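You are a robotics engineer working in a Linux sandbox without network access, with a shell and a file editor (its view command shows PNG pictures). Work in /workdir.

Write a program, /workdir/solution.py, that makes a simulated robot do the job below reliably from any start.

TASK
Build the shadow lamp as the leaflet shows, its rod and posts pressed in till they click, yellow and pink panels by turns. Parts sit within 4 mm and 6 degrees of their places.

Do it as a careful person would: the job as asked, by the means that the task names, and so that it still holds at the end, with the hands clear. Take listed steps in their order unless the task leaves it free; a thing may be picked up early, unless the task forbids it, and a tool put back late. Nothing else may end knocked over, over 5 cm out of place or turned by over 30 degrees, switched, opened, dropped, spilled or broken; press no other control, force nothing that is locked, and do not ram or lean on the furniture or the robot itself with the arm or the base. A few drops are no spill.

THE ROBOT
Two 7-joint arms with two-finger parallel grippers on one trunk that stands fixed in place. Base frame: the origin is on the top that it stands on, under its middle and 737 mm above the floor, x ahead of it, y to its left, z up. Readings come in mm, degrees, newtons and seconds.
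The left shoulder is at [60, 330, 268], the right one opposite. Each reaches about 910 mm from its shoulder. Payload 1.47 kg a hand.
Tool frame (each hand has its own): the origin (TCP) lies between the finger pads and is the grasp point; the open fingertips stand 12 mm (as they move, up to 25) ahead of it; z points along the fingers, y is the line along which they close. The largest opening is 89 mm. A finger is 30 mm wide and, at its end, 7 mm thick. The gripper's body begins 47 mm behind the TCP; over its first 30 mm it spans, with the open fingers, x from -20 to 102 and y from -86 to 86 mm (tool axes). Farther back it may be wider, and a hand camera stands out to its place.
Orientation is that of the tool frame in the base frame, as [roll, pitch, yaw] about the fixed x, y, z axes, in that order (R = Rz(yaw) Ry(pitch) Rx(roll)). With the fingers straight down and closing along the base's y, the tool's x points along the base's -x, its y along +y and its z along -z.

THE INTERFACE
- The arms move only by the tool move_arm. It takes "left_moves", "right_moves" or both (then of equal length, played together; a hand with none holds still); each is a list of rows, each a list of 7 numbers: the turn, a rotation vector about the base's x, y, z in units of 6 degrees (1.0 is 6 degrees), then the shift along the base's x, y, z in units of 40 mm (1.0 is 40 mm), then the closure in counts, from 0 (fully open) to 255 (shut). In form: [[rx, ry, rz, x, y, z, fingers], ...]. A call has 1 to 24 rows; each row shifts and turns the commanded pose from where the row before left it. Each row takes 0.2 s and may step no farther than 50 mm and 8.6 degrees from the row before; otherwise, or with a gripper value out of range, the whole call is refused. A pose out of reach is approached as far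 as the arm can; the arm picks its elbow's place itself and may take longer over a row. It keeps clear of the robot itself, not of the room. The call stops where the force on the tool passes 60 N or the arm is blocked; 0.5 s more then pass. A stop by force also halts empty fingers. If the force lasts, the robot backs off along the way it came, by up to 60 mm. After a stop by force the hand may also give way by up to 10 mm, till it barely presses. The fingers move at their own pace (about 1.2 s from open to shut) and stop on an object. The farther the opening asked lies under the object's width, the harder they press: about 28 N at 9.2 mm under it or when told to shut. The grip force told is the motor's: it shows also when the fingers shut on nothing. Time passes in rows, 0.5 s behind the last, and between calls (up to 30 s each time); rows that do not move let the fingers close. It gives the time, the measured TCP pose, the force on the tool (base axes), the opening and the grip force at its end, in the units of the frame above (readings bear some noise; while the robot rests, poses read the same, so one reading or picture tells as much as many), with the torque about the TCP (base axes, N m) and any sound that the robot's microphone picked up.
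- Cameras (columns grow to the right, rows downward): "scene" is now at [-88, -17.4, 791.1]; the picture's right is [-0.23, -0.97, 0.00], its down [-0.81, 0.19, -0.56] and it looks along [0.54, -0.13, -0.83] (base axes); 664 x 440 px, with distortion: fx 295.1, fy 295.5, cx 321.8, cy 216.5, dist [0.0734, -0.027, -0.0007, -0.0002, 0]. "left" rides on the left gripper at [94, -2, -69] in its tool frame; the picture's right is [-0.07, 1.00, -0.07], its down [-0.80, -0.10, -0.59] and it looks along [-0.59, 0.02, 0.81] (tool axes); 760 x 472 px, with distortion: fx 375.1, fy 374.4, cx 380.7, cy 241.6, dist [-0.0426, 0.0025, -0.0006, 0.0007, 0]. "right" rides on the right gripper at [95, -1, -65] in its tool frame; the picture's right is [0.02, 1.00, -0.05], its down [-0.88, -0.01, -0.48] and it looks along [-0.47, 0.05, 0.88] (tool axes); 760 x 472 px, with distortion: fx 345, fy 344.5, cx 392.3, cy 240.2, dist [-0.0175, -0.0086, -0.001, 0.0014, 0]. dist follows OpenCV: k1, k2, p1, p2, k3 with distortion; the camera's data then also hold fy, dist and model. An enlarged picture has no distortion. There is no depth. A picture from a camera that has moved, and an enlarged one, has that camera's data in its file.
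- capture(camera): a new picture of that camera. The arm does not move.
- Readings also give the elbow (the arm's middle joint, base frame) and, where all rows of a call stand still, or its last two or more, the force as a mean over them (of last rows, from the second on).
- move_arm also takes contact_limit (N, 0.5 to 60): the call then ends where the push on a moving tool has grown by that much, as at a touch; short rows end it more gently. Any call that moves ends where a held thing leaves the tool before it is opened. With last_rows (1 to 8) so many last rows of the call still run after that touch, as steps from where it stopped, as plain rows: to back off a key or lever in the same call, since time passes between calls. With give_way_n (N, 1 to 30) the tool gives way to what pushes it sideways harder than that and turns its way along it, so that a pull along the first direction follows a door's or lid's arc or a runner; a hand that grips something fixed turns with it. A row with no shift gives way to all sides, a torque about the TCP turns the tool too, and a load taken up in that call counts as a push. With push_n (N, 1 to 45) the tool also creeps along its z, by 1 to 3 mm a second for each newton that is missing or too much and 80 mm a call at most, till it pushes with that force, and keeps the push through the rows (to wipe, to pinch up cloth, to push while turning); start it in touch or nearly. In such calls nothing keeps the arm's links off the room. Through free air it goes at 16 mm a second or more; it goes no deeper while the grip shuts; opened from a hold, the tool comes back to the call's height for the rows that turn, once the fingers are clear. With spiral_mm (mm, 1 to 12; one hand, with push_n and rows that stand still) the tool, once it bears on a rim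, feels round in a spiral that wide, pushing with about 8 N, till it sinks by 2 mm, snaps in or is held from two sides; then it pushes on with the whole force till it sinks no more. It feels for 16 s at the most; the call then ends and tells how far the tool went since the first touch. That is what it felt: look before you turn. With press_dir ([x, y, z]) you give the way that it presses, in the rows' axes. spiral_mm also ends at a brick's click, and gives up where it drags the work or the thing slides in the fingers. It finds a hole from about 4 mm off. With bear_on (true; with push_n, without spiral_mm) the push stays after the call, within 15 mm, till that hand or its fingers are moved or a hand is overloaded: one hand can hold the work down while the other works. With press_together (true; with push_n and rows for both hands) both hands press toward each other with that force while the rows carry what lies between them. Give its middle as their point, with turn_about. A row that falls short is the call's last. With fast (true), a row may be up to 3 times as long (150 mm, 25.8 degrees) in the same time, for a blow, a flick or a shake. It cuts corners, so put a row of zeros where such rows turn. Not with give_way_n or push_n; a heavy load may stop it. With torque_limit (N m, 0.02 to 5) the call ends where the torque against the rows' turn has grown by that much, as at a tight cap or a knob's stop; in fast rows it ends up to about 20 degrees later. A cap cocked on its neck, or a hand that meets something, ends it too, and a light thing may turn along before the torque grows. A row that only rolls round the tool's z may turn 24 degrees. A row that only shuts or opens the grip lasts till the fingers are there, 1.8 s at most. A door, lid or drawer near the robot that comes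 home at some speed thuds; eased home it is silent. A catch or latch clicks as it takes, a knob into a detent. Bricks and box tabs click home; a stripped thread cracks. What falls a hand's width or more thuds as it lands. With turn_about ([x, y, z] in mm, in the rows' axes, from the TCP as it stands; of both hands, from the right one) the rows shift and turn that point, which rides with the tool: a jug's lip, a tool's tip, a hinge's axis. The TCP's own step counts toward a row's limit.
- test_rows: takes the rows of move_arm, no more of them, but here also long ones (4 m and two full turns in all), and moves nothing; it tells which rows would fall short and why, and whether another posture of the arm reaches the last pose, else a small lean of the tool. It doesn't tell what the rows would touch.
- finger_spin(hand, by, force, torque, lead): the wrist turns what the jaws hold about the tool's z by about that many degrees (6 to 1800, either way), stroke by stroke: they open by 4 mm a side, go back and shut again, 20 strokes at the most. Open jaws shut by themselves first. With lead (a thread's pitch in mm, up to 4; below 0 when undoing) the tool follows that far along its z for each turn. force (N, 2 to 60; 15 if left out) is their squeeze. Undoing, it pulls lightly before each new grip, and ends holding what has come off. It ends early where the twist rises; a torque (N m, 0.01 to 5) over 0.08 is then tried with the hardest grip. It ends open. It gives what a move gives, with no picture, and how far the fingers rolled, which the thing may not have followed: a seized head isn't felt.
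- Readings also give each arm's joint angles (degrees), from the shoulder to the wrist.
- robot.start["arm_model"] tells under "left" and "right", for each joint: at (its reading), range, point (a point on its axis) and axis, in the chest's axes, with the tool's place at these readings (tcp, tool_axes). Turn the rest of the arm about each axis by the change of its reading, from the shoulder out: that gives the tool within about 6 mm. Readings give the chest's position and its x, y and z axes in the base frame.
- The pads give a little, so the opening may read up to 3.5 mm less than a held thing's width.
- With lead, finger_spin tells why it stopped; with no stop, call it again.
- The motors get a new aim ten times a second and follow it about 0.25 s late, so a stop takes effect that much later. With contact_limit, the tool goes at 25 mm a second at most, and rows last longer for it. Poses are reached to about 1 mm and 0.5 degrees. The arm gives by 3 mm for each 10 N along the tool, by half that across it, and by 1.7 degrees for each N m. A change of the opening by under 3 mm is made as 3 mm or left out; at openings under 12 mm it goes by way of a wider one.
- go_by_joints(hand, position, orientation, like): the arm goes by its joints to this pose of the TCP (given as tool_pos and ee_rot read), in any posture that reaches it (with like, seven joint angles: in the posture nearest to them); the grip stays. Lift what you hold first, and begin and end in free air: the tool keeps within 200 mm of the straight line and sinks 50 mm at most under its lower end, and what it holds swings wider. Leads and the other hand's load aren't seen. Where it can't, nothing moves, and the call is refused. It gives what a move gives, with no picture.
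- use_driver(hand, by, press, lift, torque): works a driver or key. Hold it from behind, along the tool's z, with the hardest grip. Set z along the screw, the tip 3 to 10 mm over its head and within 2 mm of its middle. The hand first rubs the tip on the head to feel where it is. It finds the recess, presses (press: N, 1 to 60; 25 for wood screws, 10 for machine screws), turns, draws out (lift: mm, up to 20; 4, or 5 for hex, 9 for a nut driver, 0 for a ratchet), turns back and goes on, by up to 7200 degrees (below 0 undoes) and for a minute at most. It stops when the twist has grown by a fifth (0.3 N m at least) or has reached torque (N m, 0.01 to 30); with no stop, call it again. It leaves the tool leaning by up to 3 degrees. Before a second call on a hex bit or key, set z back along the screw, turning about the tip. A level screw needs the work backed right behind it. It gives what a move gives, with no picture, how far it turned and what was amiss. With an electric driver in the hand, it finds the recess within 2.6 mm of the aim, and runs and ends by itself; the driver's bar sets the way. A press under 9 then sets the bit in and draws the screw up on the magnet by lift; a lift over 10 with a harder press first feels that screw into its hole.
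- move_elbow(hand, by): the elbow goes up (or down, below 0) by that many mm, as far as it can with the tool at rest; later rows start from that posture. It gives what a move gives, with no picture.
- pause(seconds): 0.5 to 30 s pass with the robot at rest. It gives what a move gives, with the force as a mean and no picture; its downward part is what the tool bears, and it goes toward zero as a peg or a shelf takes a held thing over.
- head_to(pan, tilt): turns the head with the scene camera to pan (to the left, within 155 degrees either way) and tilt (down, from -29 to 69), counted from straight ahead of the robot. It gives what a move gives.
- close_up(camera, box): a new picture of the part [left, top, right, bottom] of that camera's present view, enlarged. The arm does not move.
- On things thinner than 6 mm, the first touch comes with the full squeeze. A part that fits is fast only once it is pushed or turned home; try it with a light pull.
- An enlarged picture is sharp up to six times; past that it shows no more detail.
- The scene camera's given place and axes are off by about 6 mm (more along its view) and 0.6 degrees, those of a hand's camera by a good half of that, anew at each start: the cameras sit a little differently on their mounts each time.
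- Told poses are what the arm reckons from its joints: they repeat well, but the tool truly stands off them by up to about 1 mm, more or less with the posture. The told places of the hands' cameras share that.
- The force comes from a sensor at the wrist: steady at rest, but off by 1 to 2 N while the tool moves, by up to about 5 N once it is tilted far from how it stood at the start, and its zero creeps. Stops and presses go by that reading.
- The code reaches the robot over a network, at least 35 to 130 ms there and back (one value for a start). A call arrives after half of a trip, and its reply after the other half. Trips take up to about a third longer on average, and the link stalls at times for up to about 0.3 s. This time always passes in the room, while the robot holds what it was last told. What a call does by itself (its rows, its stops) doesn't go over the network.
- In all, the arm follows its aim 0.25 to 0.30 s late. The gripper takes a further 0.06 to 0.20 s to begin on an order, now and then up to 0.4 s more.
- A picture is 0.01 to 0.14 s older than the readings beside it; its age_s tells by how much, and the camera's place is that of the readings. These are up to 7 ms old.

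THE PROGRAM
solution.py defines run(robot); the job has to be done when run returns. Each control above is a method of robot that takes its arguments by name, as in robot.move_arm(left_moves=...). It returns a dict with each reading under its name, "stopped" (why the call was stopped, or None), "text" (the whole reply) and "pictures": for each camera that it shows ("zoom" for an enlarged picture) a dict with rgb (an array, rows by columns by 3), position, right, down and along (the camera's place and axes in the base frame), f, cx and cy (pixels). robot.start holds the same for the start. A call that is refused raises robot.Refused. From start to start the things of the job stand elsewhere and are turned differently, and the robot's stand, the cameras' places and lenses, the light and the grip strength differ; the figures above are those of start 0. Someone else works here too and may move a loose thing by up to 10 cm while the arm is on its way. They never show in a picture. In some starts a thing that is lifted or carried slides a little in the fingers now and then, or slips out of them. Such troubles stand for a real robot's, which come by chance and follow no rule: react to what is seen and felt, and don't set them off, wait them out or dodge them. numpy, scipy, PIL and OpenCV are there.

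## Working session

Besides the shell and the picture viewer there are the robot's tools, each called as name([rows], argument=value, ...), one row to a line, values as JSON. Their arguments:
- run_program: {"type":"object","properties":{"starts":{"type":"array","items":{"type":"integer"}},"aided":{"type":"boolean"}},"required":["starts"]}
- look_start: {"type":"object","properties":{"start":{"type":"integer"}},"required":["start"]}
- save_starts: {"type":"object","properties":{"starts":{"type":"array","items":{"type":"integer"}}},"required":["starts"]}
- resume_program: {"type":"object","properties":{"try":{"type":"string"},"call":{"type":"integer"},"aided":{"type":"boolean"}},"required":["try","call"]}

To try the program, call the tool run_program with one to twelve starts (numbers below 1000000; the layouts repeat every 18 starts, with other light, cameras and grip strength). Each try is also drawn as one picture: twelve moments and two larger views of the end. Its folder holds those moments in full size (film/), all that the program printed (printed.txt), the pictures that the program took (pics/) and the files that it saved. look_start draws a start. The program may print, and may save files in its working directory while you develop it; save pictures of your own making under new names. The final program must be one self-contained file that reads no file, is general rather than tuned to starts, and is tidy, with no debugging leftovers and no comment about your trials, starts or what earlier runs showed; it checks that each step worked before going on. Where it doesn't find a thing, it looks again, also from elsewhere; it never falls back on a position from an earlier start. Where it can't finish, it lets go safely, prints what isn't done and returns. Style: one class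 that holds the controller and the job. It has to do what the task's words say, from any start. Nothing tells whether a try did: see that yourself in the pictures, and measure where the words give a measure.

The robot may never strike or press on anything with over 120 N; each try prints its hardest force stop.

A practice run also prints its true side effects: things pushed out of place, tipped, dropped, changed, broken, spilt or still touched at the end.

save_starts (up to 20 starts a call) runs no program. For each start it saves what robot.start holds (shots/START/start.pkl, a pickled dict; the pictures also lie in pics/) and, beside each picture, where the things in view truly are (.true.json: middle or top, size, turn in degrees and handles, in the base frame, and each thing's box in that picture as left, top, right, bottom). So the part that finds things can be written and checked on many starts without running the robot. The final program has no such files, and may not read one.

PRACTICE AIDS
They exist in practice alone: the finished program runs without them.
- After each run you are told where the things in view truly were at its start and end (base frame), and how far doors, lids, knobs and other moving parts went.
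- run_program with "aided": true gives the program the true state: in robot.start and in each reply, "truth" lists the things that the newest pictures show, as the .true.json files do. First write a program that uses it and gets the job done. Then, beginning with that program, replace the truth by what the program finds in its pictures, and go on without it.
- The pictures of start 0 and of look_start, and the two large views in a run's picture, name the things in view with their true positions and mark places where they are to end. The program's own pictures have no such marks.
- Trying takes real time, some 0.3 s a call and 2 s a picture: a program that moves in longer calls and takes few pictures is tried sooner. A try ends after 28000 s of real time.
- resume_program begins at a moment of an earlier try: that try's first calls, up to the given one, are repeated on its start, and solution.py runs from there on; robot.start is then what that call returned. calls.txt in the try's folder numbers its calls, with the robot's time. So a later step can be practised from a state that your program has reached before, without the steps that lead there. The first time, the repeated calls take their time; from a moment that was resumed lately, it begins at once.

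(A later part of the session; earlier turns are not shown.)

```bash
cd /workdir && ls . src tmp runs && cat src/a_geo.py
```

```text
.:
pics
runs
shots
solution.py
src
start0
tmp

runs:
002_start1
003_start0
004_start0
006_start0
007_start0
008_start0
009_start3
009_start4

src:
a_geo.py

tmp:
a.png
b.png
board.py
c.png
collect.py
devlib.py
geo.py
handview.py
lay.py
m0.png
m1.png
m2.png
meas.py
meas1.py
meas2.py
meas3.py
mont.py
q0.pkl
q1.pkl
ratio.py
sheet.py
tilts.py
tri.py
"""Builds the shadow lamp: rod, light ring, drum, posts, yellow panels, pink panels, roof.

Lengths are in mm and poses are 4 x 4 matrices in the robot's base frame. A part's own frame has
its origin under its middle and z up, as it stands in the lamp.
"""
from types import SimpleNamespace as Record

import cv2
import numpy as np
from scipy.spatial.transform import Rotation

HANDS = ('right', 'left')
ORIGIN = np.zeros(3)
UP = np.array([0.0, 0.0, 1.0])
FINGERS_DOWN = np.diag([1.0, -1.0, -1.0])
FACES = 16


# ---------------------------------------------------------------- geometry

def rotation(vector):
    return Rotation.from_rotvec(vector, degrees=True).as_matrix()


def turn_vector(matrix):
    return Rotation.from_matrix(matrix).as_rotvec(degrees=True)


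def about_z(degrees):
    return rotation(np.multiply.outer(degrees, UP))


def unit(v):
    return v / np.maximum(np.linalg.norm(v, axis=-1, keepdims=True), 1e-12)


def polar(radius, degrees, z=0.0):
    a = np.radians(degrees)
    return np.array([radius * np.cos(a), radius * np.sin(a), z])


def bearing(v):
    return np.degrees(np.arctan2(v[..., 1], v[..., 0]))


def wrap(degrees, period=360.0):
    return (degrees + period / 2) % period - period / 2


def angle_between(a, b):
    return np.degrees(np.arccos(np.clip((unit(a) * unit(b)).sum(-1), -1, 1)))


def swing(a, b):
    """The shortest turn that takes direction a to direction b, as a rotation vector."""
    return unit(np.cross(a, b)) * angle_between(a, b)


def frame(turn=np.eye(3), place=ORIGIN):
    turn, place = np.asarray(turn), np.asarray(place)
    pose = np.zeros(np.broadcast_shapes(turn.shape[:-2], place.shape[:-1]) + (4, 4))
    pose[..., :3, :3], pose[..., :3, 3], pose[..., 3, 3] = turn, place, 1
    return pose


def inverse(pose):
    return np.linalg.inv(pose)


def apply(pose, points):
    points = np.asarray(points, float)
    if points.ndim == 1:
        return pose[..., :3, :3] @ points + pose[..., :3, 3]
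    return points @ np.swapaxes(pose[..., :3, :3], -1, -2) + pose[..., None, :3, 3]


def shifted(pose, by):
    return frame(place=by) @ pose


def raised(pose, by):
    return shifted(pose, UP * by)


def twist(x):
    """The pose of a turn (degrees, the first three numbers) and a shift (the last three)."""
    x = np.asarray(x, float)
    return frame(rotation(x[..., :3]), x[..., 3:])


def tool_turn(yaw, tilt=0.0):
    """Fingers down with the camera toward yaw, then swung toward the camera's side by tilt."""
    return about_z(yaw) @ rotation(np.multiply.outer(tilt, [0, -1.0, 0])) @ FINGERS_DOWN


def combinations(*values):
    return [v.ravel() for v in np.meshgrid(*[np.asarray(v, float) for v in values], indexing='ij')]


def segment(a, b, n):
    """Points and tangents along a straight edge."""
    a, b = np.asarray(a, float), np.asarray(b, float)
    t = (np.arange(n)[:, None] + 0.5) / n
    return np.hstack([a + t * (b - a), np.tile(unit(b - a), (n, 1))])


def circle(centre, radius, n, turn=np.eye(3)):
    """Points and tangents along a round edge, level unless it is turned."""
    a = np.arange(n) * 2 * np.pi / n
    c, s, o = np.cos(a), np.sin(a), np.zeros(n)
    return np.hstack([centre + radius * np.c_[c, s, o] @ turn.T, np.c_[-s, c, o] @ turn.T])


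def cone(centre, r0, z0, r1, z1, sides=FACES):
    """An upright frustum as half spaces: rows of normal and offset."""
    a = (np.arange(FACES) % sides + 0.5) * 2 * np.pi / sides
    k = np.cos(np.pi / sides)
    out = np.c_[np.cos(a), np.sin(a), np.zeros(FACES)]
    normals = unit(out * (z1 - z0) + UP * k * (r0 - r1))
    offsets = (normals * (centre + out * k * r0 + UP * z0)).sum(1)
    return np.vstack([np.c_[normals, offsets], [0, 0, 1, z1], [0, 0, -1, -z0]])


def block(centre, half, turn=np.eye(3)):
    """A box as half spaces, with as many rows as a frustum has."""
    normals = np.vstack([turn.T, -turn.T])
    return np.c_[normals, normals @ centre + np.tile(half, 2)][np.arange(FACES + 2) % 6]


def solids_at(pose, solids):
    normals = solids[..., :3] @ pose[:3, :3].T
    return np.dstack([normals, solids[..., 3] + normals @ pose[:3, 3]])


def hidden(points, eye, solids, skin=0.25):
    """Which of the points the solids hide from the eye."""
    offsets = solids[..., 3] - skin
    gap = offsets - np.tensordot(points, solids[..., :3], (1, 2))
    rate = gap - (offsets - solids[..., :3] @ eye)
    t = gap / np.where(np.abs(rate) < 1e-9, 1e-9, rate)
    enter = np.where(rate <= -1e-9, t, 0).max(2).clip(0)
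    leave = np.where(rate > -1e-9, t, 1).min(2).clip(None, 1)
    return (enter < leave).any(1)


# ---------------------------------------------------------------- the robot's build

def arm_posture(shoulder, poses):
    """How an arm with its elbow up holds these tool poses."""
    x, z = poses[..., :3, 0], poses[..., :3, 2]
    flange = poses[..., :3, 3] - 247 * z - shoulder
    forearm = unit(unit(flange * [1, 1, 0]) - 0.3 * UP)
    crank = unit(forearm - (forearm * z).sum(-1, keepdims=True) * z)
    wrist = flange - 76 * crank
    spin = np.arctan2((np.cross(x, crank) * z).sum(-1), (crank * x).sum(-1))
    return Record(stretch=np.linalg.norm(wrist, axis=-1), spin=np.degrees(spin),
                  radius=(wrist * unit(flange * [1, 1, 0])).sum(-1), bearing=bearing(flange),
                  bend=angle_between(forearm, z))


def reach_margin(shoulder, poses):
    """How far tool poses lie inside the arm's range; below zero they are outside."""
    arm = arm_posture(shoulder, poses)
    return np.min([640 - arm.stretch, arm.stretch - 190, arm.radius - 110,
                   2 * (155 - np.abs(arm.spin)), 2 * (arm.bend - 15), 2 * (135 - arm.bend)], axis=0)


def sweep(shoulder, start, goal, step):
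    """Poses from start to goal, turning the way round that the last joint allows."""
    swings = [swing(-UP, pose[:3, 2]) for pose in (start, goal)]
    yaws = [bearing(rotation(-s) @ pose[:3, 0]) for s, pose in zip(swings, (start, goal))]
    shift = goal[:3, 3] - start[:3, 3]
    short = wrap(yaws[1] - yaws[0])
    for turn in (short, short - np.copysign(360, short)):
        angle = abs(turn) + np.linalg.norm(swings[1] - swings[0])
        n = int(max(np.linalg.norm(shift) / step, angle / 8.2)) + 1
        t = np.arange(1, n + 1)[:, None] / n
        turns = rotation(swings[0] + t * (swings[1] - swings[0])) @ tool_turn(yaws[0] + t[:, 0] * turn)
        poses = frame(turns, start[:3, 3] + t * shift)
        spins = arm_posture(shoulder, np.vstack([start[None], poses])).spin
        if abs(short) < 20 or np.abs(np.diff(spins)).max() < 180:
            break
    return poses
```

```bash
cd /workdir && cat tmp/collect.py && cat tmp/meas.py && cat tmp/geo.py && cat tmp/lay.py
```

```text
def project(view, points):
    points = np.asarray(points, float)
    q = (points - view.eye) @ view.axes.T
    depth = np.maximum(q[..., 2], 1.0)
    x, y = q[..., 0] / depth, q[..., 1] / depth
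    if view.dist is not None:
        k1, k2, p1, p2 = view.dist[:4]
        r2 = np.minimum(x * x + y * y, 2.6)
        g = 1 + k1 * r2 + k2 * r2 * r2
        x, y = (x * g + 2 * p1 * x * y + p2 * (r2 + 2 * x * x),
                y * g + p1 * (r2 + 2 * y * y) + 2 * p2 * x * y)
    return np.stack([x, y], -1) * view.focal + view.centre
def sample(image, pixels):
    flat = pixels.reshape(-1, 2).astype(np.float32)
    pad = np.zeros((-len(flat) % 1024 + 1024, 2), np.float32)
    out = cv2.remap(image, np.vstack([flat, pad]).reshape(-1, 1024, 2), None, cv2.INTER_LINEAR, borderMode=cv2.BORDER_REPLICATE)
    return out.reshape((-1,) + image.shape[2:])[:len(flat)].reshape(pixels.shape[:-1] + image.shape[2:])
def mkview(c): return Record(eye=c['position'],axes=np.array([c['right'],c['down'],c['along']]),focal=np.array([c['f'],c.get('fy',c['f'])]),centre=np.array([c['cx'],c['cy']])-.5,dist=c.get('dist'))
import pickle,time
class L:
    def __init__(self, robot):
        self.robot, self.reply = robot, robot.start
        chest = np.array(robot.start['chest position'])
        self.shoulder = {h: chest + robot.start['arm_model'][h]['point'][0] for h in HANDS}
        self.counts={h:0 for h in HANDS};self.log=[]
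        self.cam={}
        for h in HANDS:
            v=mkview(robot.start['pictures'][h]);T=inverse(self.pose(h));v.eye=apply(T,v.eye);v.axes=v.axes@T[:3,:3].T;self.cam[h]=v
    def pose(self, hand):
        return frame(Rotation.from_euler('xyz', self.reply[hand + '_ee_rot'], degrees=True).as_matrix(), self.reply[hand + '_tool_pos'])
    def move(self, hand, *goals, step=40, rest=0, **options):
        path=[self.pose(hand)]
        for goal in goals: path+=list(sweep(self.shoulder[hand],path[-1],goal,step))
        path=np.array(path+[path[-1]]*rest)
        turns=turn_vector(path[1:,:3,:3]@np.swapaxes(path[:-1,:3,:3],1,2))
        rows=np.c_[turns/6,np.diff(path[:,:3,3],axis=0)/40,np.full(len(turns),self.counts[hand])].tolist()
        for i in range(0,len(rows),24):
            self.reply=self.robot.move_arm(**{hand+'_moves':rows[i:i+24]},**options)
            if self.reply['stopped']: print('STOP',self.reply['stopped']);break
        e=inverse(goals[-1])@self.pose(hand);a=arm_posture(self.shoulder[hand],goals[-1])
        print(hand[0],goals[-1][:3,3].round(),'err',np.linalg.norm(e[:3,3]).round(1),np.linalg.norm(turn_vector(e[:3,:3])).round(1),np.round(self.reply[hand+'_joint angles']),'pred',round(a.bearing),round(a.spin),round(a.stretch),[k for k in self.reply if 'short' in k])
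    def look(self,tag,hand,target=None,half=None):
        if target is None: c=self.robot.capture(camera=hand)['pictures'][hand]
        else:
            v=self.cam[hand];P=apply(inverse(self.pose(hand)),target);u=project(v,P);hh=half*v.focal[0]/((P-v.eye)@v.axes[2]);w=hh*760/472
            u=np.clip(u,[w,hh],[760-w,472-hh])
            c=self.robot.close_up(camera=hand,box=[int(u[0]-w),int(u[1]-hh),int(u[0]+w),int(u[1]+hh)])['pictures']['zoom']
        c=dict(c);rgb=c.pop('rgb');self.log.append((tag,hand,c,self.pose(hand) if hand!='scene' else None));return dict(c,rgb=rgb)
    def viewpoints(self,hand,target,dist,yaw,tilt):
        turn=tool_turn(yaw,tilt);sight=self.cam[hand].eye+dist*np.array([-np.sin(.4),0,np.cos(.4)])
        return frame(turn,target-turn@sight)
    def vantage(self,hand,target,dist,used):
        P=self.viewpoints(hand,target,dist,*combinations(np.arange(0,360,10),[-15,-5,5,15,25,35,45]))
        d=apply(P,self.cam[hand].eye)-target;sh=self.shoulder[hand]
        ok=(reach_margin(sh,P)>15)&(P[:,2,3]>310)
        sc=np.min([angle_between(d,u-target) for u in used]+[np.full(len(P),40)],0)-.5*np.abs(angle_between(d,UP)-22)
        sc-=.03*np.abs(arm_posture(sh,P).spin-arm_posture(sh,self.pose(hand)).spin)
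        return P[np.argmax(sc+1000*ok)] if ok.any() else None
    def park(self,h):
        a=25 if h=='left' else -25
        return frame(tool_turn(a),self.shoulder[h]*[1,1,0]+polar(270,a,400))
    def run(self):
        t0=time.time()
        for h in HANDS:
            p=self.pose(h);self.move(h,raised(p,390-p[2,3]))
            p=self.park(h)
            try: self.reply=self.robot.go_by_joints(hand=h,position=p[:3,3].tolist(),orientation=Rotation.from_matrix(p[:3,:3]).as_euler('xyz',degrees=True).tolist(),like=[-25,-35,0,120,0,95,0])
            except self.robot.Refused as e: print('REFUSED',e)
            print(h,self.reply[h+'_joint angles'],self.reply['stopped'])
        c=self.look('scene','scene');v=mkview(c);k=4
        X,Y=np.meshgrid(np.arange(0,1100,k),np.arange(-700,700,k));P=np.stack([X,Y,X*0+15],-1)
        im=sample(c['rgb'].astype(np.float32),project(v,P))
        ch=(im+4)/(im+4).sum(2,keepdims=True);red=np.clip((ch[...,0]-ch[...,1]),0.1,.35)
        r=np.hypot(*np.mgrid[-30:31,-30:31])*k;K=(r<70)/(r<70).sum()-((r>100)&(r<120))/((r>100)&(r<120)).sum()
        sc=cv2.filter2D(red,-1,K);i=np.unravel_index(sc.argmax(),sc.shape);B=P[i]*1.
        d=np.linalg.norm(P-B,axis=2);wood=np.median(ch[(d>100)&(d<125)],0)
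        like=np.exp(-((ch-wood)**2).sum(2)/2/.04**2).astype(np.float32)
        best=(0,)
        for a in range(0,180,2):
            M=cv2.getRotationMatrix2D((float(i[1]),float(i[0])),a,1);M[:,2]+=150-np.array(i[::-1])
            w=cv2.blur(cv2.warpAffine(like,M,(300,300)),(680//k,312//k))[120:180,120:180];j=np.unravel_index(w.argmax(),w.shape)
            if w[j]>best[0]: best=(w[j],a,(np.array(j[::-1])-30)*k,M)
        board=frame(about_z(best[1]),B*[1,1,0])@frame(place=[*best[2],0]);print(B,best[:3])
        zones=[apply(board,[x,0,70]) for x in (-230,0,230)]
        near=lambda z:min(HANDS,key=lambda h:abs(np.linalg.norm((z-self.shoulder[h])[:2])-440))
        for h in HANDS:
            a=bearing(B-self.shoulder[h])
            for spin,tilt,dist in ((0,35,400),(-100,10,390),(0,-10,440),(100,10,390)):
                self.move(h,self.viewpoints(h,B,dist,a+spin,tilt),rest=2);self.look('cal',h,B,115)
            for z in sorted(zones,key=lambda z:np.linalg.norm(z-B)):
                if near(z)!=h: continue
                used=[]
                for i in range(4):
                    p=self.vantage(h,z,400,used)
                    if p is None: print('no vantage');break
                    self.move(h,p,rest=2);used.append(self.look('survey',h)['position'])
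            self.move(h,self.park(h))
        pickle.dump(dict(log=self.log,B=B,board=board,cam=self.cam),open('log.pkl','wb'));print('real',time.time()-t0)
def run(robot): L(robot).run()
import sys;sys.path+=['tmp']
from geo import *
import json,glob
O=np.zeros(3)
def load(run,i):
    f=glob.glob(f'runs/{run:03d}_*/pics/{i:03d}_*.png')[0];c=json.load(open(f[:-3]+'json'))
    bgr=cv2.imread(f)
    return Record(bgr=bgr,img=cv2.GaussianBlur(bgr.astype(np.float32),(0,0),.8),eye0=np.array(c['position']),axes0=np.array([c['right'],c['down'],c['along']]),focal=np.array([c['f'],c.get('fy',c['f'])]),centre=np.array([c['cx'],c['cy']])-.5,dist=c.get('dist'))
def seg(a,b,n): 
    a=np.array(a,float);b=np.array(b,float);return segment(a,b,np.linalg.norm(b-a)/(n+.5))
def base(q):
    E=[];S=[cone(O,q['Rp'],0,q['Rp'],q['hp'],6),cone(O,q['rb'],0,q['rb'],q['hb'])];R=[(O,q['rb'],q['hp'],q['rb'],q['hb'],4)]
    E+=[circle(UP*q['hb'],q['rb']),circle(UP*q['hb'],q['rbc']),circle(UP*(q['hb']-q['db']),q['rbi'])]
    for k in range(6):
        a=60*k;c=polar(q['R'],a)
        E+=[seg(polar(q['Rp'],a,q['hp']),polar(q['Rp'],a+60,q['hp']),30),seg(polar(q['Rp'],a,0),polar(q['Rp'],a+60,0),30)]
        E+=[circle(c+UP*q['hs'],q['rs']),circle(c+UP*q['hs'],q['rc']),circle(c+UP*(q['hs']-q['ds']),q['ri'])]
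        S+=[cone(c,q['rs'],0,q['rs'],q['hs']-q['ds'])];R+=[(c,q['rs'],q['hp'],q['rs'],q['hs'],4)]
        M=about_z(a+30);ap=q['ap']
        for sd in (-1,1):
            for w,z in ((q['wo'],q['hr']),(q['wi'],q['hi'])):
                E+=[seg(M@[ap+sd*w,-25,z],M@[ap+sd*w,25,z],16)]
            S+=[box(M@[ap+sd*(q['wo']+q['wi'])/2,0,q['hi']/2],[(q['wo']-q['wi'])/2,27,q['hi']/2],a+30),box(M@[ap+sd*(q['wo']-.7),0,q['hr']/2],[.7,27,q['hr']/2],a+30)]
    S[1]=cone(O,q['rb'],0,q['rb'],q['hb']-q['db'])
    return Record(edges=np.vstack(E),solids=np.array(S),rounds=R)
def setcam(v,q):
    v.axes=rotation(np.array([q['a'],q['b'],q['c']])/200)@v.axes0;v.eye=v.eye0+np.array([q['u'],q['v'],q['w']])@v.axes0
def pts(model,q,v,vis=None,sh=None):
    setcam(v,q);sh=sh or model(q);M=about_z(q['yaw']);p=np.array([q['x'],q['y'],q['z']]);e=(v.eye-p)@M/q['s']
    o=outline(sh,e)
    if vis is None: vis=~hidden(o[:,:3],e,sh.solids)
    o=o[vis];P=o[:,:3]*q['s']@M.T+p;u=project(v,P);t=unit(project(v,P+.1*o[:,3:]@M.T)-u)
    return u,np.c_[-t[:,1],t[:,0]],vis
def fit(model,q,free,views,ranges,prior=3):
    for rg in ranges:
        J=[];r=[];W=[]
        shs={k:model({**q,k:q[k]+(.01 if k!='s' else 1e-4)}) for k in free}
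        for v in views:
            u,n,vis=pts(model,q,v);h,w=v.img.shape[:2]
            ok=(u[:,0]>rg)&(u[:,1]>rg)&(u[:,0]<w-rg)&(u[:,1]<h-rg)
            t=np.arange(-rg-1,rg+1.01,.5);pr=sample(v.img,u[:,None]+n[:,None]*t[None,:,None])
            g=np.linalg.norm(pr[:,2:]-pr[:,:-2],axis=2);t=t[1:-1]
            pk=(g[:,1:-1]>=g[:,:-2])&(g[:,1:-1]>g[:,2:]);sc=g[:,1:-1]*pk*np.exp(-.5*(t[1:-1]/rg*1.3)**2);j=sc.argmax(1);i=np.arange(len(j))
            a,b,c=g[i,j],g[i,j+1],g[i,j+2];d=t[j+1]+.25*(a-c)/np.minimum(a-2*b+c,-1e-6);ok&=(sc[i,j]>1.5)
            try: J.append(np.array([((pts(model,{**q,k:q[k]+(.01 if k!='s' else 1e-4)},v,vis,shs[k])[0]-u)*n).sum(1)/.01 for k in free]).T[ok]);r.append(d[ok]);W.append(np.minimum(b[ok]/6,1))
            except IndexError: pass
        J=np.vstack(J);r=np.concatenate(r);W=np.concatenate(W);x=np.zeros(len(free))
        for it in range(8):
            w=W/(1+((r-J@x)/(rg/4))**2)**2
            x=np.linalg.solve(J.T@(J*w[:,None])+np.eye(len(x))*prior,J.T@(w*r))
        for k,d in zip(free,x): q[k]+=d*(1 if k!='s' else .01)
    print('res',np.median(abs(r)).round(2),len(r),{k:round(float(q[k]),3 if k=='s' else 2) for k in free})
def draw(model,q,views,out='tmp/a.png'):
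    ims=[]
    for v in views:
        im=cv2.resize(v.bgr,None,fx=2,fy=2)
        for x in pts(model,q,v)[0]: cv2.circle(im,(int(round((x[0]*2+.5)*16)),int(round((x[1]*2+.5)*16))),20,(255,255,0),-1,cv2.LINE_AA,4)
        ims.append(cv2.resize(im,(760,472),interpolation=cv2.INTER_AREA))
    if len(ims)%2: ims.append(ims[0]*0)
    cv2.imwrite(out,np.vstack([np.hstack(ims[i:i+2]) for i in range(0,len(ims),2)]))
CAM=dict(a=0,b=0,c=0,u=0,v=0,w=0)
if __name__=='__main__':
    q=dict(CAM,x=490,y=-54,z=-6,yaw=7,s=.9682,R=77.2,Rp=95,hp=10,rb=7.6,hb=22,rbc=4,rbi=3,db=1,hs=25,rs=9.1,rc=6.3,ri=5,ds=1.3,ap=66.9,wo=5.3,hr=24,wi=2.3,hi=22)
    V=[load(4,i) for i in (7,11,40,15,20,26,22,42)]
    fit(base,q,['x','y','z','yaw'],V[:1],[12,8,5,3])
    P=['x','y','z','yaw']+list(CAM)
    fit(base,q,P,V[:2]+V[4:6],[10,10,8,8,6,5,4,3,3])
    fit(base,q,P,V,[16,12,10,8,6,5,4,3,3])
    fit(base,q,[k for k in q if k!='s'],V,[5,4,4,3,3,3,2,2,2,2])
    draw(base,q,V[:4])
import time
from types import SimpleNamespace as Record

import cv2
import numpy as np
from scipy.spatial.transform import Rotation

UP = np.array([0.0, 0.0, 1.0])
FACES = 16


# ---------------------------------------------------------------- geometry

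def rotation(vector):
    return Rotation.from_rotvec(vector).as_matrix()


def about_z(degrees):
    return rotation(UP * np.radians(degrees))


def turn_vector(matrix):
    return Rotation.from_matrix(matrix).as_rotvec()


def unit(v):
    return v / np.maximum(np.linalg.norm(v, axis=-1, keepdims=True), 1e-12)


def polar(radius, degrees, z=0.0):
    a = np.radians(degrees)
    return np.array([radius * np.cos(a), radius * np.sin(a), z])


def segment(a, b, step=2.5):
    """Points and tangents along a straight edge."""
    a, b = np.asarray(a, float), np.asarray(b, float)
    n = max(2, int(np.linalg.norm(b - a) / step))
    t = (np.arange(n)[:, None] + 0.5) / n
    return np.hstack([a + t * (b - a), np.tile(unit(b - a), (n, 1))])


def circle(centre, radius, n=24):
    """Points and tangents along a level round edge."""
    a = np.arange(n) * 2 * np.pi / n
    c, s, o = np.cos(a), np.sin(a), np.zeros(n)
    return np.hstack([np.asarray(centre) + radius * np.c_[c, s, o], np.c_[-s, c, o]])


def loop(corners, step=2.5):
    return np.vstack([segment(a, b, step) for a, b in zip(corners, np.roll(corners, -1, 0))])


def cone(centre, r0, z0, r1, z1, sides=FACES):
    """An upright frustum as half spaces: rows of (normal, offset)."""
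    a = (np.arange(FACES) % sides + 0.5) * 2 * np.pi / sides
    k = np.cos(np.pi / sides)
    out = np.c_[np.cos(a), np.sin(a), np.zeros(FACES)]
    n = unit(out * (z1 - z0) + UP * k * (r0 - r1))
    on = np.asarray(centre) + out * k * r0 + UP * z0
    return np.vstack([np.c_[n, (n * on).sum(1)], [0, 0, 1, z1], [0, 0, -1, -z0]])


def box(centre, half, yaw=0.0):
    n = np.vstack([about_z(yaw).T, -about_z(yaw).T])
    planes = np.c_[n, n @ np.asarray(centre, float) + np.tile(half, 2)]
    return planes[np.arange(FACES + 2) % 6]


def hidden(points, eye, solids, skin=0.25):
    """Which points the solids hide from the eye."""
    gap = solids[..., 3] - skin - np.einsum('sfk,nk->nsf', solids[..., :3], points, optimize=True)
    rate = gap - (solids[..., 3] - skin - solids[..., :3] @ eye)
    t = gap / np.where(np.abs(rate) < 1e-9, 1e-9, rate)
    enter = np.where(rate <= -1e-9, t, 0).max(2).clip(0)
    leave = np.where(rate > -1e-9, t, 1).min(2).clip(None, 1)
    return (enter < leave).any(1)


def outline(shape, eye):
    """The edges and silhouettes of a shape that an eye sees, in the shape's own frame."""
    rows = [shape.edges]
    for centre, r0, z0, r1, z1, n in shape.rounds:
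        e = eye - centre
        slope = (r1 - r0) / (z1 - z0)
        c = (r0 + slope * (e[2] - z0)) / max(np.hypot(e[0], e[1]), 1e-6)
        if abs(c) < 0.97:
            for side in (-1, 1):
                a = np.degrees(np.arctan2(e[1], e[0]) + side * np.arccos(c))
                p, q = centre + polar(r0, a, z0), centre + polar(r1, a, z1)
                rows.append(segment(p, q, np.linalg.norm(q - p) / (n + 0.5)))
    return np.vstack(rows)


def project(view, points):
    q = (np.atleast_2d(points) - view.eye) @ view.axes.T
    depth = np.maximum(q[:, 2], 1.0)
    x, y = q[:, 0] / depth, q[:, 1] / depth
    if view.dist is not None:
        k1, k2, p1, p2 = view.dist[:4]
        r2 = np.minimum(x * x + y * y, 2.6)
        g = 1 + k1 * r2 + k2 * r2 * r2
        x, y = (x * g + 2 * p1 * x * y + p2 * (r2 + 2 * x * x),
                y * g + p1 * (r2 + 2 * y * y) + 2 * p2 * x * y)
    return np.c_[x, y] * view.focal + view.centre


def sample(image, pixels):
    flat = pixels.reshape(-1, 2).astype(np.float32)
    pad = np.zeros((-len(flat) % 1024 + 1024, 2), np.float32)
    out = cv2.remap(image, np.vstack([flat, pad]).reshape(-1, 1024, 2), None, cv2.INTER_LINEAR,
                    borderMode=cv2.BORDER_REPLICATE)
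    return out.reshape((-1,) + image.shape[2:])[:len(flat)].reshape(pixels.shape[:-1] + image.shape[2:])
import json,sys
for s in map(int,sys.argv[1:]):
    t=json.load(open(f'shots/{s}/pics/000_scene.true.json'))['things']
    print(s,[x['size'][2] for x in t if 'post' in x['name']][0],' '.join(f"{x['name'].split()[0][0]+x['name'].split()[-1][:3]}({x['centre'][0]:.0f},{x['centre'][1]:.0f}"+(f",{x['yaw']%180:.0f}" if 'panel' in x['name'] else '')+(f",T{x['tilt']}" if x['tilt'] else '')+")" for x in t))
```

```bash
cd /workdir && ls runs/009_start3 runs/009_start3/pics | head -70 && cat runs/009_start3/printed.txt && cat tmp/sheet.py && cat shots/3/pics/000_scene.true.json | head -c 2500 && python tmp/lay.py $(seq 0 17)
```

```text
runs/009_start3:
calls.txt
film
film.png
log.pkl
pics
printed.txt
solution.py

runs/009_start3/pics:
000_left.json
000_left.png
000_right.json
000_right.png
000_scene.json
000_scene.png
006_scene.json
006_scene.png
008_zoom.json
008_zoom.png
011_zoom.json
011_zoom.png
013_zoom.json
013_zoom.png
016_zoom.json
016_zoom.png
018_right.json
018_right.png
021_right.json
021_right.png
023_right.json
023_right.png
026_right.json
026_right.png
028_right.json
028_right.png
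031_right.json
031_right.png
033_right.json
033_right.png
036_right.json
036_right.png
040_zoom.json
040_zoom.png
043_zoom.json
043_zoom.png
045_zoom.json
045_zoom.png
048_zoom.json
048_zoom.png
051_left.json
051_left.png
053_left.json
053_left.png
056_left.json
056_left.png
060_left.json
060_left.png
r [ 410. -401.  390.] err 0.6 0.1 [-54. -27.  31. 112.  14.  92. 154.] pred -12 -168 464 []
right [-23.2, -37.7, -1.1, 121.4, -0.6, 96.4, 1.0] None
l [462. -21. 390.] err 0.5 0.0 [  29.   14.   15.   73.   -4.   93. -136.] pred -41 -139 588 []
left [-24.4, -38.0, -0.3, 121.6, -0.3, 96.3, 0.4] None
[ 512. -172.   15.] (np.float32(0.7076118), 178, array([12, 28]))
r [ 397. -213.  304.] err 0.8 0.3 [  2. -53.  15. 158.  22.  40. -17.] pred 19 0 248 []
r [ 513. -182.  319.] err 1.3 0.2 [-43.   4.  68. 100. -13.  82. 108.] pred 23 -107 506 []
r [ 645. -126.  339.] err 20.4 14.1 [ 10.  55.  57.  20. -48. 121.  23.] pred 19 0 672 []
r [ 508. -163.  319.] err 1.2 0.3 [-54.  56. 108.  97. -44.  97. -65.] pred 15 107 507 []
r [ 414. -347.  334.] err 0.9 0.3 [-115.   90.  126.  140.  -41.   73.  -28.] pred -32 104 350 []
r [ 440. -128.  370.] err 0.4 0.2 [-58.  39. 117. 101. -39.  99. -70.] pred 31 98 493 []
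r [ 580. -154.  370.] err 0.4 0.4 [-19.  34.  65.  63. -30. 105.   5.] pred 19 11 608 []
r [ 609. -292.  349.] err 0.8 0.2 [-29.  36.  51.  57. -15. 106.  55.] pred 0 -38 621 []
r [ 559. -208.  334.] err 1.2 0.4 [-40. -32.  54. 137.  34.  21.  -8.] pred 21 -38 353 []
r [ 679. -342.  349.] err 1.0 0.3 [-154.  -40.  117.   59.   50.   99.   88.] pred -7 -98 614 []
r [ 714. -211.  384.] err 1.3 0.3 [-144.  -38.  129.   52.   32.   86.  -12.] pred 10 0 624 []
r [637. -97. 349.] err 0.6 0.4 [-130.  -33.  143.   60.    6.   87. -112.] pred 28 97 618 []
r [ 305. -444.  400.] err 0.5 0.1 [-149.   49.  150.  120.  -22.  104.   30.] pred -25 0 426 []
l [432. -88. 303.] err 0.6 0.3 [  2.  -9.  46. 126.  13.  26. -10.] pred -48 1 406 []
l [ 498. -177.  315.] err 9.7 7.5 [ 38.  57.  45.  20. -29. 106. -86.] pred -46 -105 670 []
l [ 606. -281.  334.] err 161.0 93.9 [ 37.  56.  45.  23. -29. 105. -84.] pred -48 0 851 []
l [ 524. -162.  315.] err 28.5 155.8 [ 31.  44.  37.  46. -21.  91. -47.] pred -50 105 676 []
l [237. -31. 334.] err 1.2 0.4 [ 21. -51.  29. 151.  64.  50. -64.] pred -52 -49 276 []
l [ 266. -236.  377.] err 0.8 0.3 [ 35.  37.  63.  58. -33.  96.  -4.] pred -69 -21 615 []
l [ 123. -188.  344.] err 1.1 0.1 [ 27.  29.  85.  87. -43.  95. -70.] pred -90 -85 544 []
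l [ 408. -145.  344.] err 1.6 0.2 [ 24.  37.  45.  55. -11.  99.  82.] pred -48 65 624 []
l [305. 444. 400.] err 2.7 0.3 [-21. -38.  -2. 122.  -1.  96.   2.] pred 25 0 426 []
real 77.22122240066528
import cv2,glob,numpy as np,sys,os
# sheet.py run cols width ids...
run=glob.glob(f'runs/{int(sys.argv[1]):03d}_*')[0];cols=int(sys.argv[2]);W=int(sys.argv[3]);H=W*472//760
allf=sorted(glob.glob(run+'/pics/*.png'),key=lambda f:int(os.path.basename(f).split('_')[0]))
fs=[];out='tmp/a.png'
for a in sys.argv[4:]:
    if a.endswith('.png'): out=a;continue
    lo,hi=(a.split('-')*2)[:2] if '-' in a else (a,a)
    fs+=[f for f in allf if int(lo)<=int(os.path.basename(f).split('_')[0])<=int(hi)]
ims=[]
for f in fs:
    i=cv2.imread(f);k=min(W/i.shape[1],H/i.shape[0]);i=cv2.resize(i,None,fx=k,fy=k,interpolation=cv2.INTER_AREA)
    o=np.zeros((H,W,3),np.uint8);o[:i.shape[0],:i.shape[1]]=i[:H,:W]
    cv2.putText(o,os.path.basename(f)[:-4],(5,18),0,.6,(255,255,0),2);ims.append(o)
while len(ims)%cols: ims.append(np.zeros((H,W,3),np.uint8))
cv2.imwrite(out,np.vstack([np.hstack(ims[i:i+cols]) for i in range(0,len(ims),cols)]))
print(len(fs))
{"time_s": 0.0, "things": [{"name": "white light ring", "centre": [397.0, -316.0, 20.0], "size": [40.0, 38.0, 21.0], "yaw": 150.0, "tilt": 0, "foot_top_z": [9.0, 30.0], "box": [363, 204, 378, 219]}, {"name": "shadow drum", "centre": [534.0, -320.0, 52.0], "size": [83.0, 83.0, 84.0], "yaw": -63.0, "tilt": 0, "foot_top_z": [9.0, 94.0], "box": [339, 153, 368, 188]}, {"name": "yellow lamp panel", "centre": [705.0, -75.0, 77.0], "size": [53.0, 4.0, 135.0], "yaw": 178.0, "tilt": 0, "foot_top_z": [9.0, 144.0], "box": [255, 138, 263, 167]}, {"name": "pink lamp panel", "centre": [700.0, -147.0, 77.0], "size": [53.0, 4.0, 135.0], "yaw": -180.0, "tilt": 0, "foot_top_z":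 [9.0, 144.0], "box": [275, 119, 286, 162]}, {"name": "yellow lamp panel", "centre": [699.0, -251.0, 77.0], "size": [53.0, 4.0, 135.0], "yaw": -9.0, "tilt": 0, "foot_top_z": [9.0, 144.0], "box": [310, 108, 316, 154]}, {"name": "pink lamp panel", "centre": [796.0, -98.0, 77.0], "size": [53.0, 4.0, 135.0], "yaw": 166.0, "tilt": 0, "foot_top_z": [9.0, 144.0]}, {"name": "yellow lamp panel", "centre": [802.0, -153.0, 77.0], "size": [53.0, 4.0, 135.0], "yaw": 177.0, "tilt": 0, "foot_top_z": [9.0, 144.0], "box": [268, 96, 279, 140]}, {"name": "pink lamp panel", "centre": [798.0, -240.0, 77.0], "size": [53.0, 4.0, 135.0], "yaw": 163.0, "tilt": 0, "foot_top_z": [9.0, 144.0], "box": [298, 89, 302, 135]}, {"name": "lamp roof", "centre": [263.0, -130.0, 37.0], "size": [168.0, 145.0, 55.0], "yaw": -7.0, "tilt": 0, "foot_top_z": [9.0, 64.0], "box": [294, 245, 358, 306]}, {"name": "brass pivot rod", "centre": [407.0, -205.0, 69.0], "size": [6.0, 5.0, 119.0], "yaw": 38.0, "tilt": 0, "foot_top_z": [9.0, 128.0], "box": [331, 195, 334, 222]}, {"name": "bamboo post", "centre": [182.0, -284.0, 87.0], "size": [9.0, 9.0, 156.0], "yaw": 103.0, "tilt": 0, "foot_top_z": [9.0, 165.0], "box": [393, 259, 403, 284]}, {"name": "bamboo post", "centre": [243.0, -279.0, 87.0], "size": [9.0, 9.0, 156.0], "yaw": 98.0, "tilt": 0, "foot_top_z": [9.0, 165.0], "box": [381, 230, 392, 264]}, {"name": "bamboo post", "centre": [329.0, -268.0, 87.0], "size": [9.0, 9.0, 156.0], "yaw": -43.0, "tilt": 0, "foot_top_z": [9.0, 165.0], "box": [365, 202, 371, 238]}, {"name": "bamboo post", "centre": [227.0, -233.0, 87.0], "size": [9.0, 9.0, 156.0], "yaw": -173.0, "tilt": 0, "foot_top_z": [9.0, 165.0], "box": [366, 243, 376, 275]}, {"name": "bamboo post", "centre": [286.0, -228.0, 87.0], "size": [9.0, 9.0, 156.0], "yaw": 15.0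, "tilt": 0, "foot_top_z": [9.0 155.0 wrin(448,-225) sdru(547,-206) ypan(672,-26,8) ppan(673,36,0) ypan(786,-111,15) ppan(763,39,5) ypan(688,-115,1) ppan(776,-32,7) lroo(238,-66) brod(373,-126) bpos(193,-246) bpos(270,-229) bpos(317,-240) bpos(183,-186) bpos(284,-177) bpos(314,-179)
1 156.0 wrin(470,-126) sdru(572,-11) ypan(524,185,54) ppan(453,238,51) ypan(514,317,60) ppan(673,207,54) ypan(601,226,47) ppan(621,95,47) lroo(193,-205) brod(357,-113) bpos(323,-310) bpos(352,-250) bpos(393,-212) bpos(292,-237) bpos(329,-216) bpos(347,-153)
2 157.0 wrin(486,-297) sdru(608,-259) ypan(699,-28,2) ppan(702,-124,2) ypan(706,-219,2) ppan(783,-36,6) ypan(790,-99,19) ppan(787,-236,10) lroo(244,-107) brod(368,-175) bpos(223,-292) bpos(250,-291) bpos(330,-254) bpos(216,-206) bpos(247,-219) bpos(354,-203)
3 156.0 wrin(397,-316) sdru(534,-320) ypan(705,-75,178) ppan(700,-147,0) ypan(699,-251,171) ppan(796,-98,166) ypan(802,-153,177) ppan(798,-240,163) lroo(263,-130) brod(407,-205) bpos(182,-284) bpos(243,-279) bpos(329,-268) bpos(227,-233) bpos(286,-228) bpos(309,-250)
4 152.0 wrin(664,375) sdru(640,172) ypan(377,378,91) ppan(482,386,79) ypan(518,467,96) ppan(602,366,78) ypan(388,482,88) ppan(612,439,92) lroo(422,-62) brod(498,43) bpos(607,-100) bpos(575,-57) bpos(581,-10) bpos(519,-129) bpos(543,-40) bpos(539,-13)
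5 157.0 wrin(568,3) sdru(601,228) ypan(428,350,85) ppan(583,331,74) ypan(514,338,73) ppan(496,450,81) ypan(410,477,67) ppan(635,432,92) lroo(411,-144) brod(509,43) bpos(599,-144) bpos(603,-79) bpos(597,-58) bpos(519,-132) bpos(540,-105) bpos(542,-30)
6 157.0 wrin(743,86,T23) sdru(580,14) ypan(578,195,41) ppan(530,257,45) ypan(653,108,53) ppan(601,321,31) ypan(664,253,39) ppan(723,179,44) lroo(214,-60) brod(371,-79) bpos(276,-239) bpos(330,-177) bpos(396,-135) bpos(254,-178) bpos(290,-141) bpos(329,-113)
7 162.0 wrin(465,-112) sdru(552,-13) ypan(474,275,33) ppan(574,185,36) ypan(628,150,46) ppan(557,337,38) ypan(695,205,41) ppan(651,250,50) lroo(158,-110) brod(349,-61) bpos(253,-261) bpos(326,-184) bpos(371,-167) bpos(225,-231) bpos(292,-151) bpos(352,-109)
8 163.0 wrin(510,-91) sdru(576,54) ypan(461,295,35) ppan(555,211,48) ypan(545,326,50) ppan(643,133,33) ypan(671,218,36) ppan(644,265,49) lroo(237,-117) brod(342,-75) bpos(334,-267) bpos(335,-207) bpos(397,-143) bpos(277,-211) bpos(299,-187) bpos(343,-115)
9 163.0 wrin(440,-177) sdru(547,1) ypan(475,234,53) ppan(545,147,67) ypan(676,185,49) ppan(522,340,39) ypan(610,137,45) ppan(598,269,45) lroo(196,-146) brod(335,-127) bpos(305,-311) bpos(368,-259) bpos(385,-230) bpos(273,-250) bpos(325,-210) bpos(320,-172)
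10 159.0 wrin(473,-140) sdru(583,-17) ypan(642,145,22,T90) ppan(574,150,39,T3) ypan(634,72,39,T1) ppan(596,297,39,T10) ypan(723,222,132,T99) ppan(711,136,39,T3) lroo(214,-96) brod(354,-95) bpos(288,-273) bpos(319,-258) bpos(371,-200) bpos(253,-220) bpos(285,-195) bpos(334,-155)
11 158.0 wrin(674,345) sdru(648,115) ypan(450,457,95) ppan(497,359,74) ypan(604,455,70) ppan(399,376,98) ypan(544,447,89) ppan(596,346,97) lroo(397,-152) brod(514,21) bpos(602,-179) bpos(605,-117) bpos(593,-33) bpos(523,-149) bpos(557,-67) bpos(539,-42)
12 152.0 wrin(531,-63,T20) sdru(558,56) ypan(656,271,58) ppan(531,234,51) ypan(603,176,51) ppan(600,303,50) ypan(537,357,41) ppan(459,293,51) lroo(221,-69) brod(372,-50) bpos(338,-238) bpos(365,-156) bpos(407,-130) bpos(299,-199) bpos(338,-124) bpos(364,-95)
13 153.0 wrin(768,-309) sdru(583,-268) ypan(781,-265,175) ppan(718,-232,167) ypan(708,-137,169) ppan(797,-137,164) ypan(771,-39,19) ppan(695,-39,177) lroo(263,-103) brod(391,-199) bpos(229,-265) bpos(286,-288) bpos(348,-273) bpos(215,-205) bpos(246,-244) bpos(344,-231)
14 164.0 wrin(439,-166) sdru(556,14) ypan(440,256,63) ppan(505,191,47) ypan(640,186,69) ppan(511,329,52) ypan(567,259,67) ppan(589,116,40) lroo(182,-187) brod(328,-122) bpos(287,-337) bpos(361,-263) bpos(382,-249) bpos(256,-281) bpos(295,-210) bpos(359,-166)
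15 156.0 wrin(473,-116) sdru(552,-11) ypan(511,155,51) ppan(520,298,56) ypan(638,153,61) ppan(458,240,36) ypan(585,229,42) ppan(599,59,34) lroo(143,-150) brod(338,-94) bpos(245,-314) bpos(288,-234) bpos(327,-214) bpos(233,-245) bpos(258,-187) bpos(308,-161)
16 157.0 wrin(655,60) sdru(553,1) ypan(611,143,47) ppan(506,242,45) ypan(570,165,51) ppan(608,260,46) ypan(568,310,47) ppan(699,213,33) lroo(201,-66) brod(374,-96) bpos(290,-267) bpos(371,-210) bpos(398,-177) bpos(252,-250) bpos(306,-162) bpos(363,-118)
17 161.0 wrin(684,-316) sdru(619,-262) ypan(834,-240,178) ppan(729,-121,173) ypan(837,-57,4) ppan(823,-155,167) ypan(736,-237,178) ppan(755,-27,4) lroo(280,-65) brod(397,-183) bpos(242,-276) bpos(272,-259) bpos(330,-273) bpos(226,-208) bpos(290,-210) bpos(372,-208)
```

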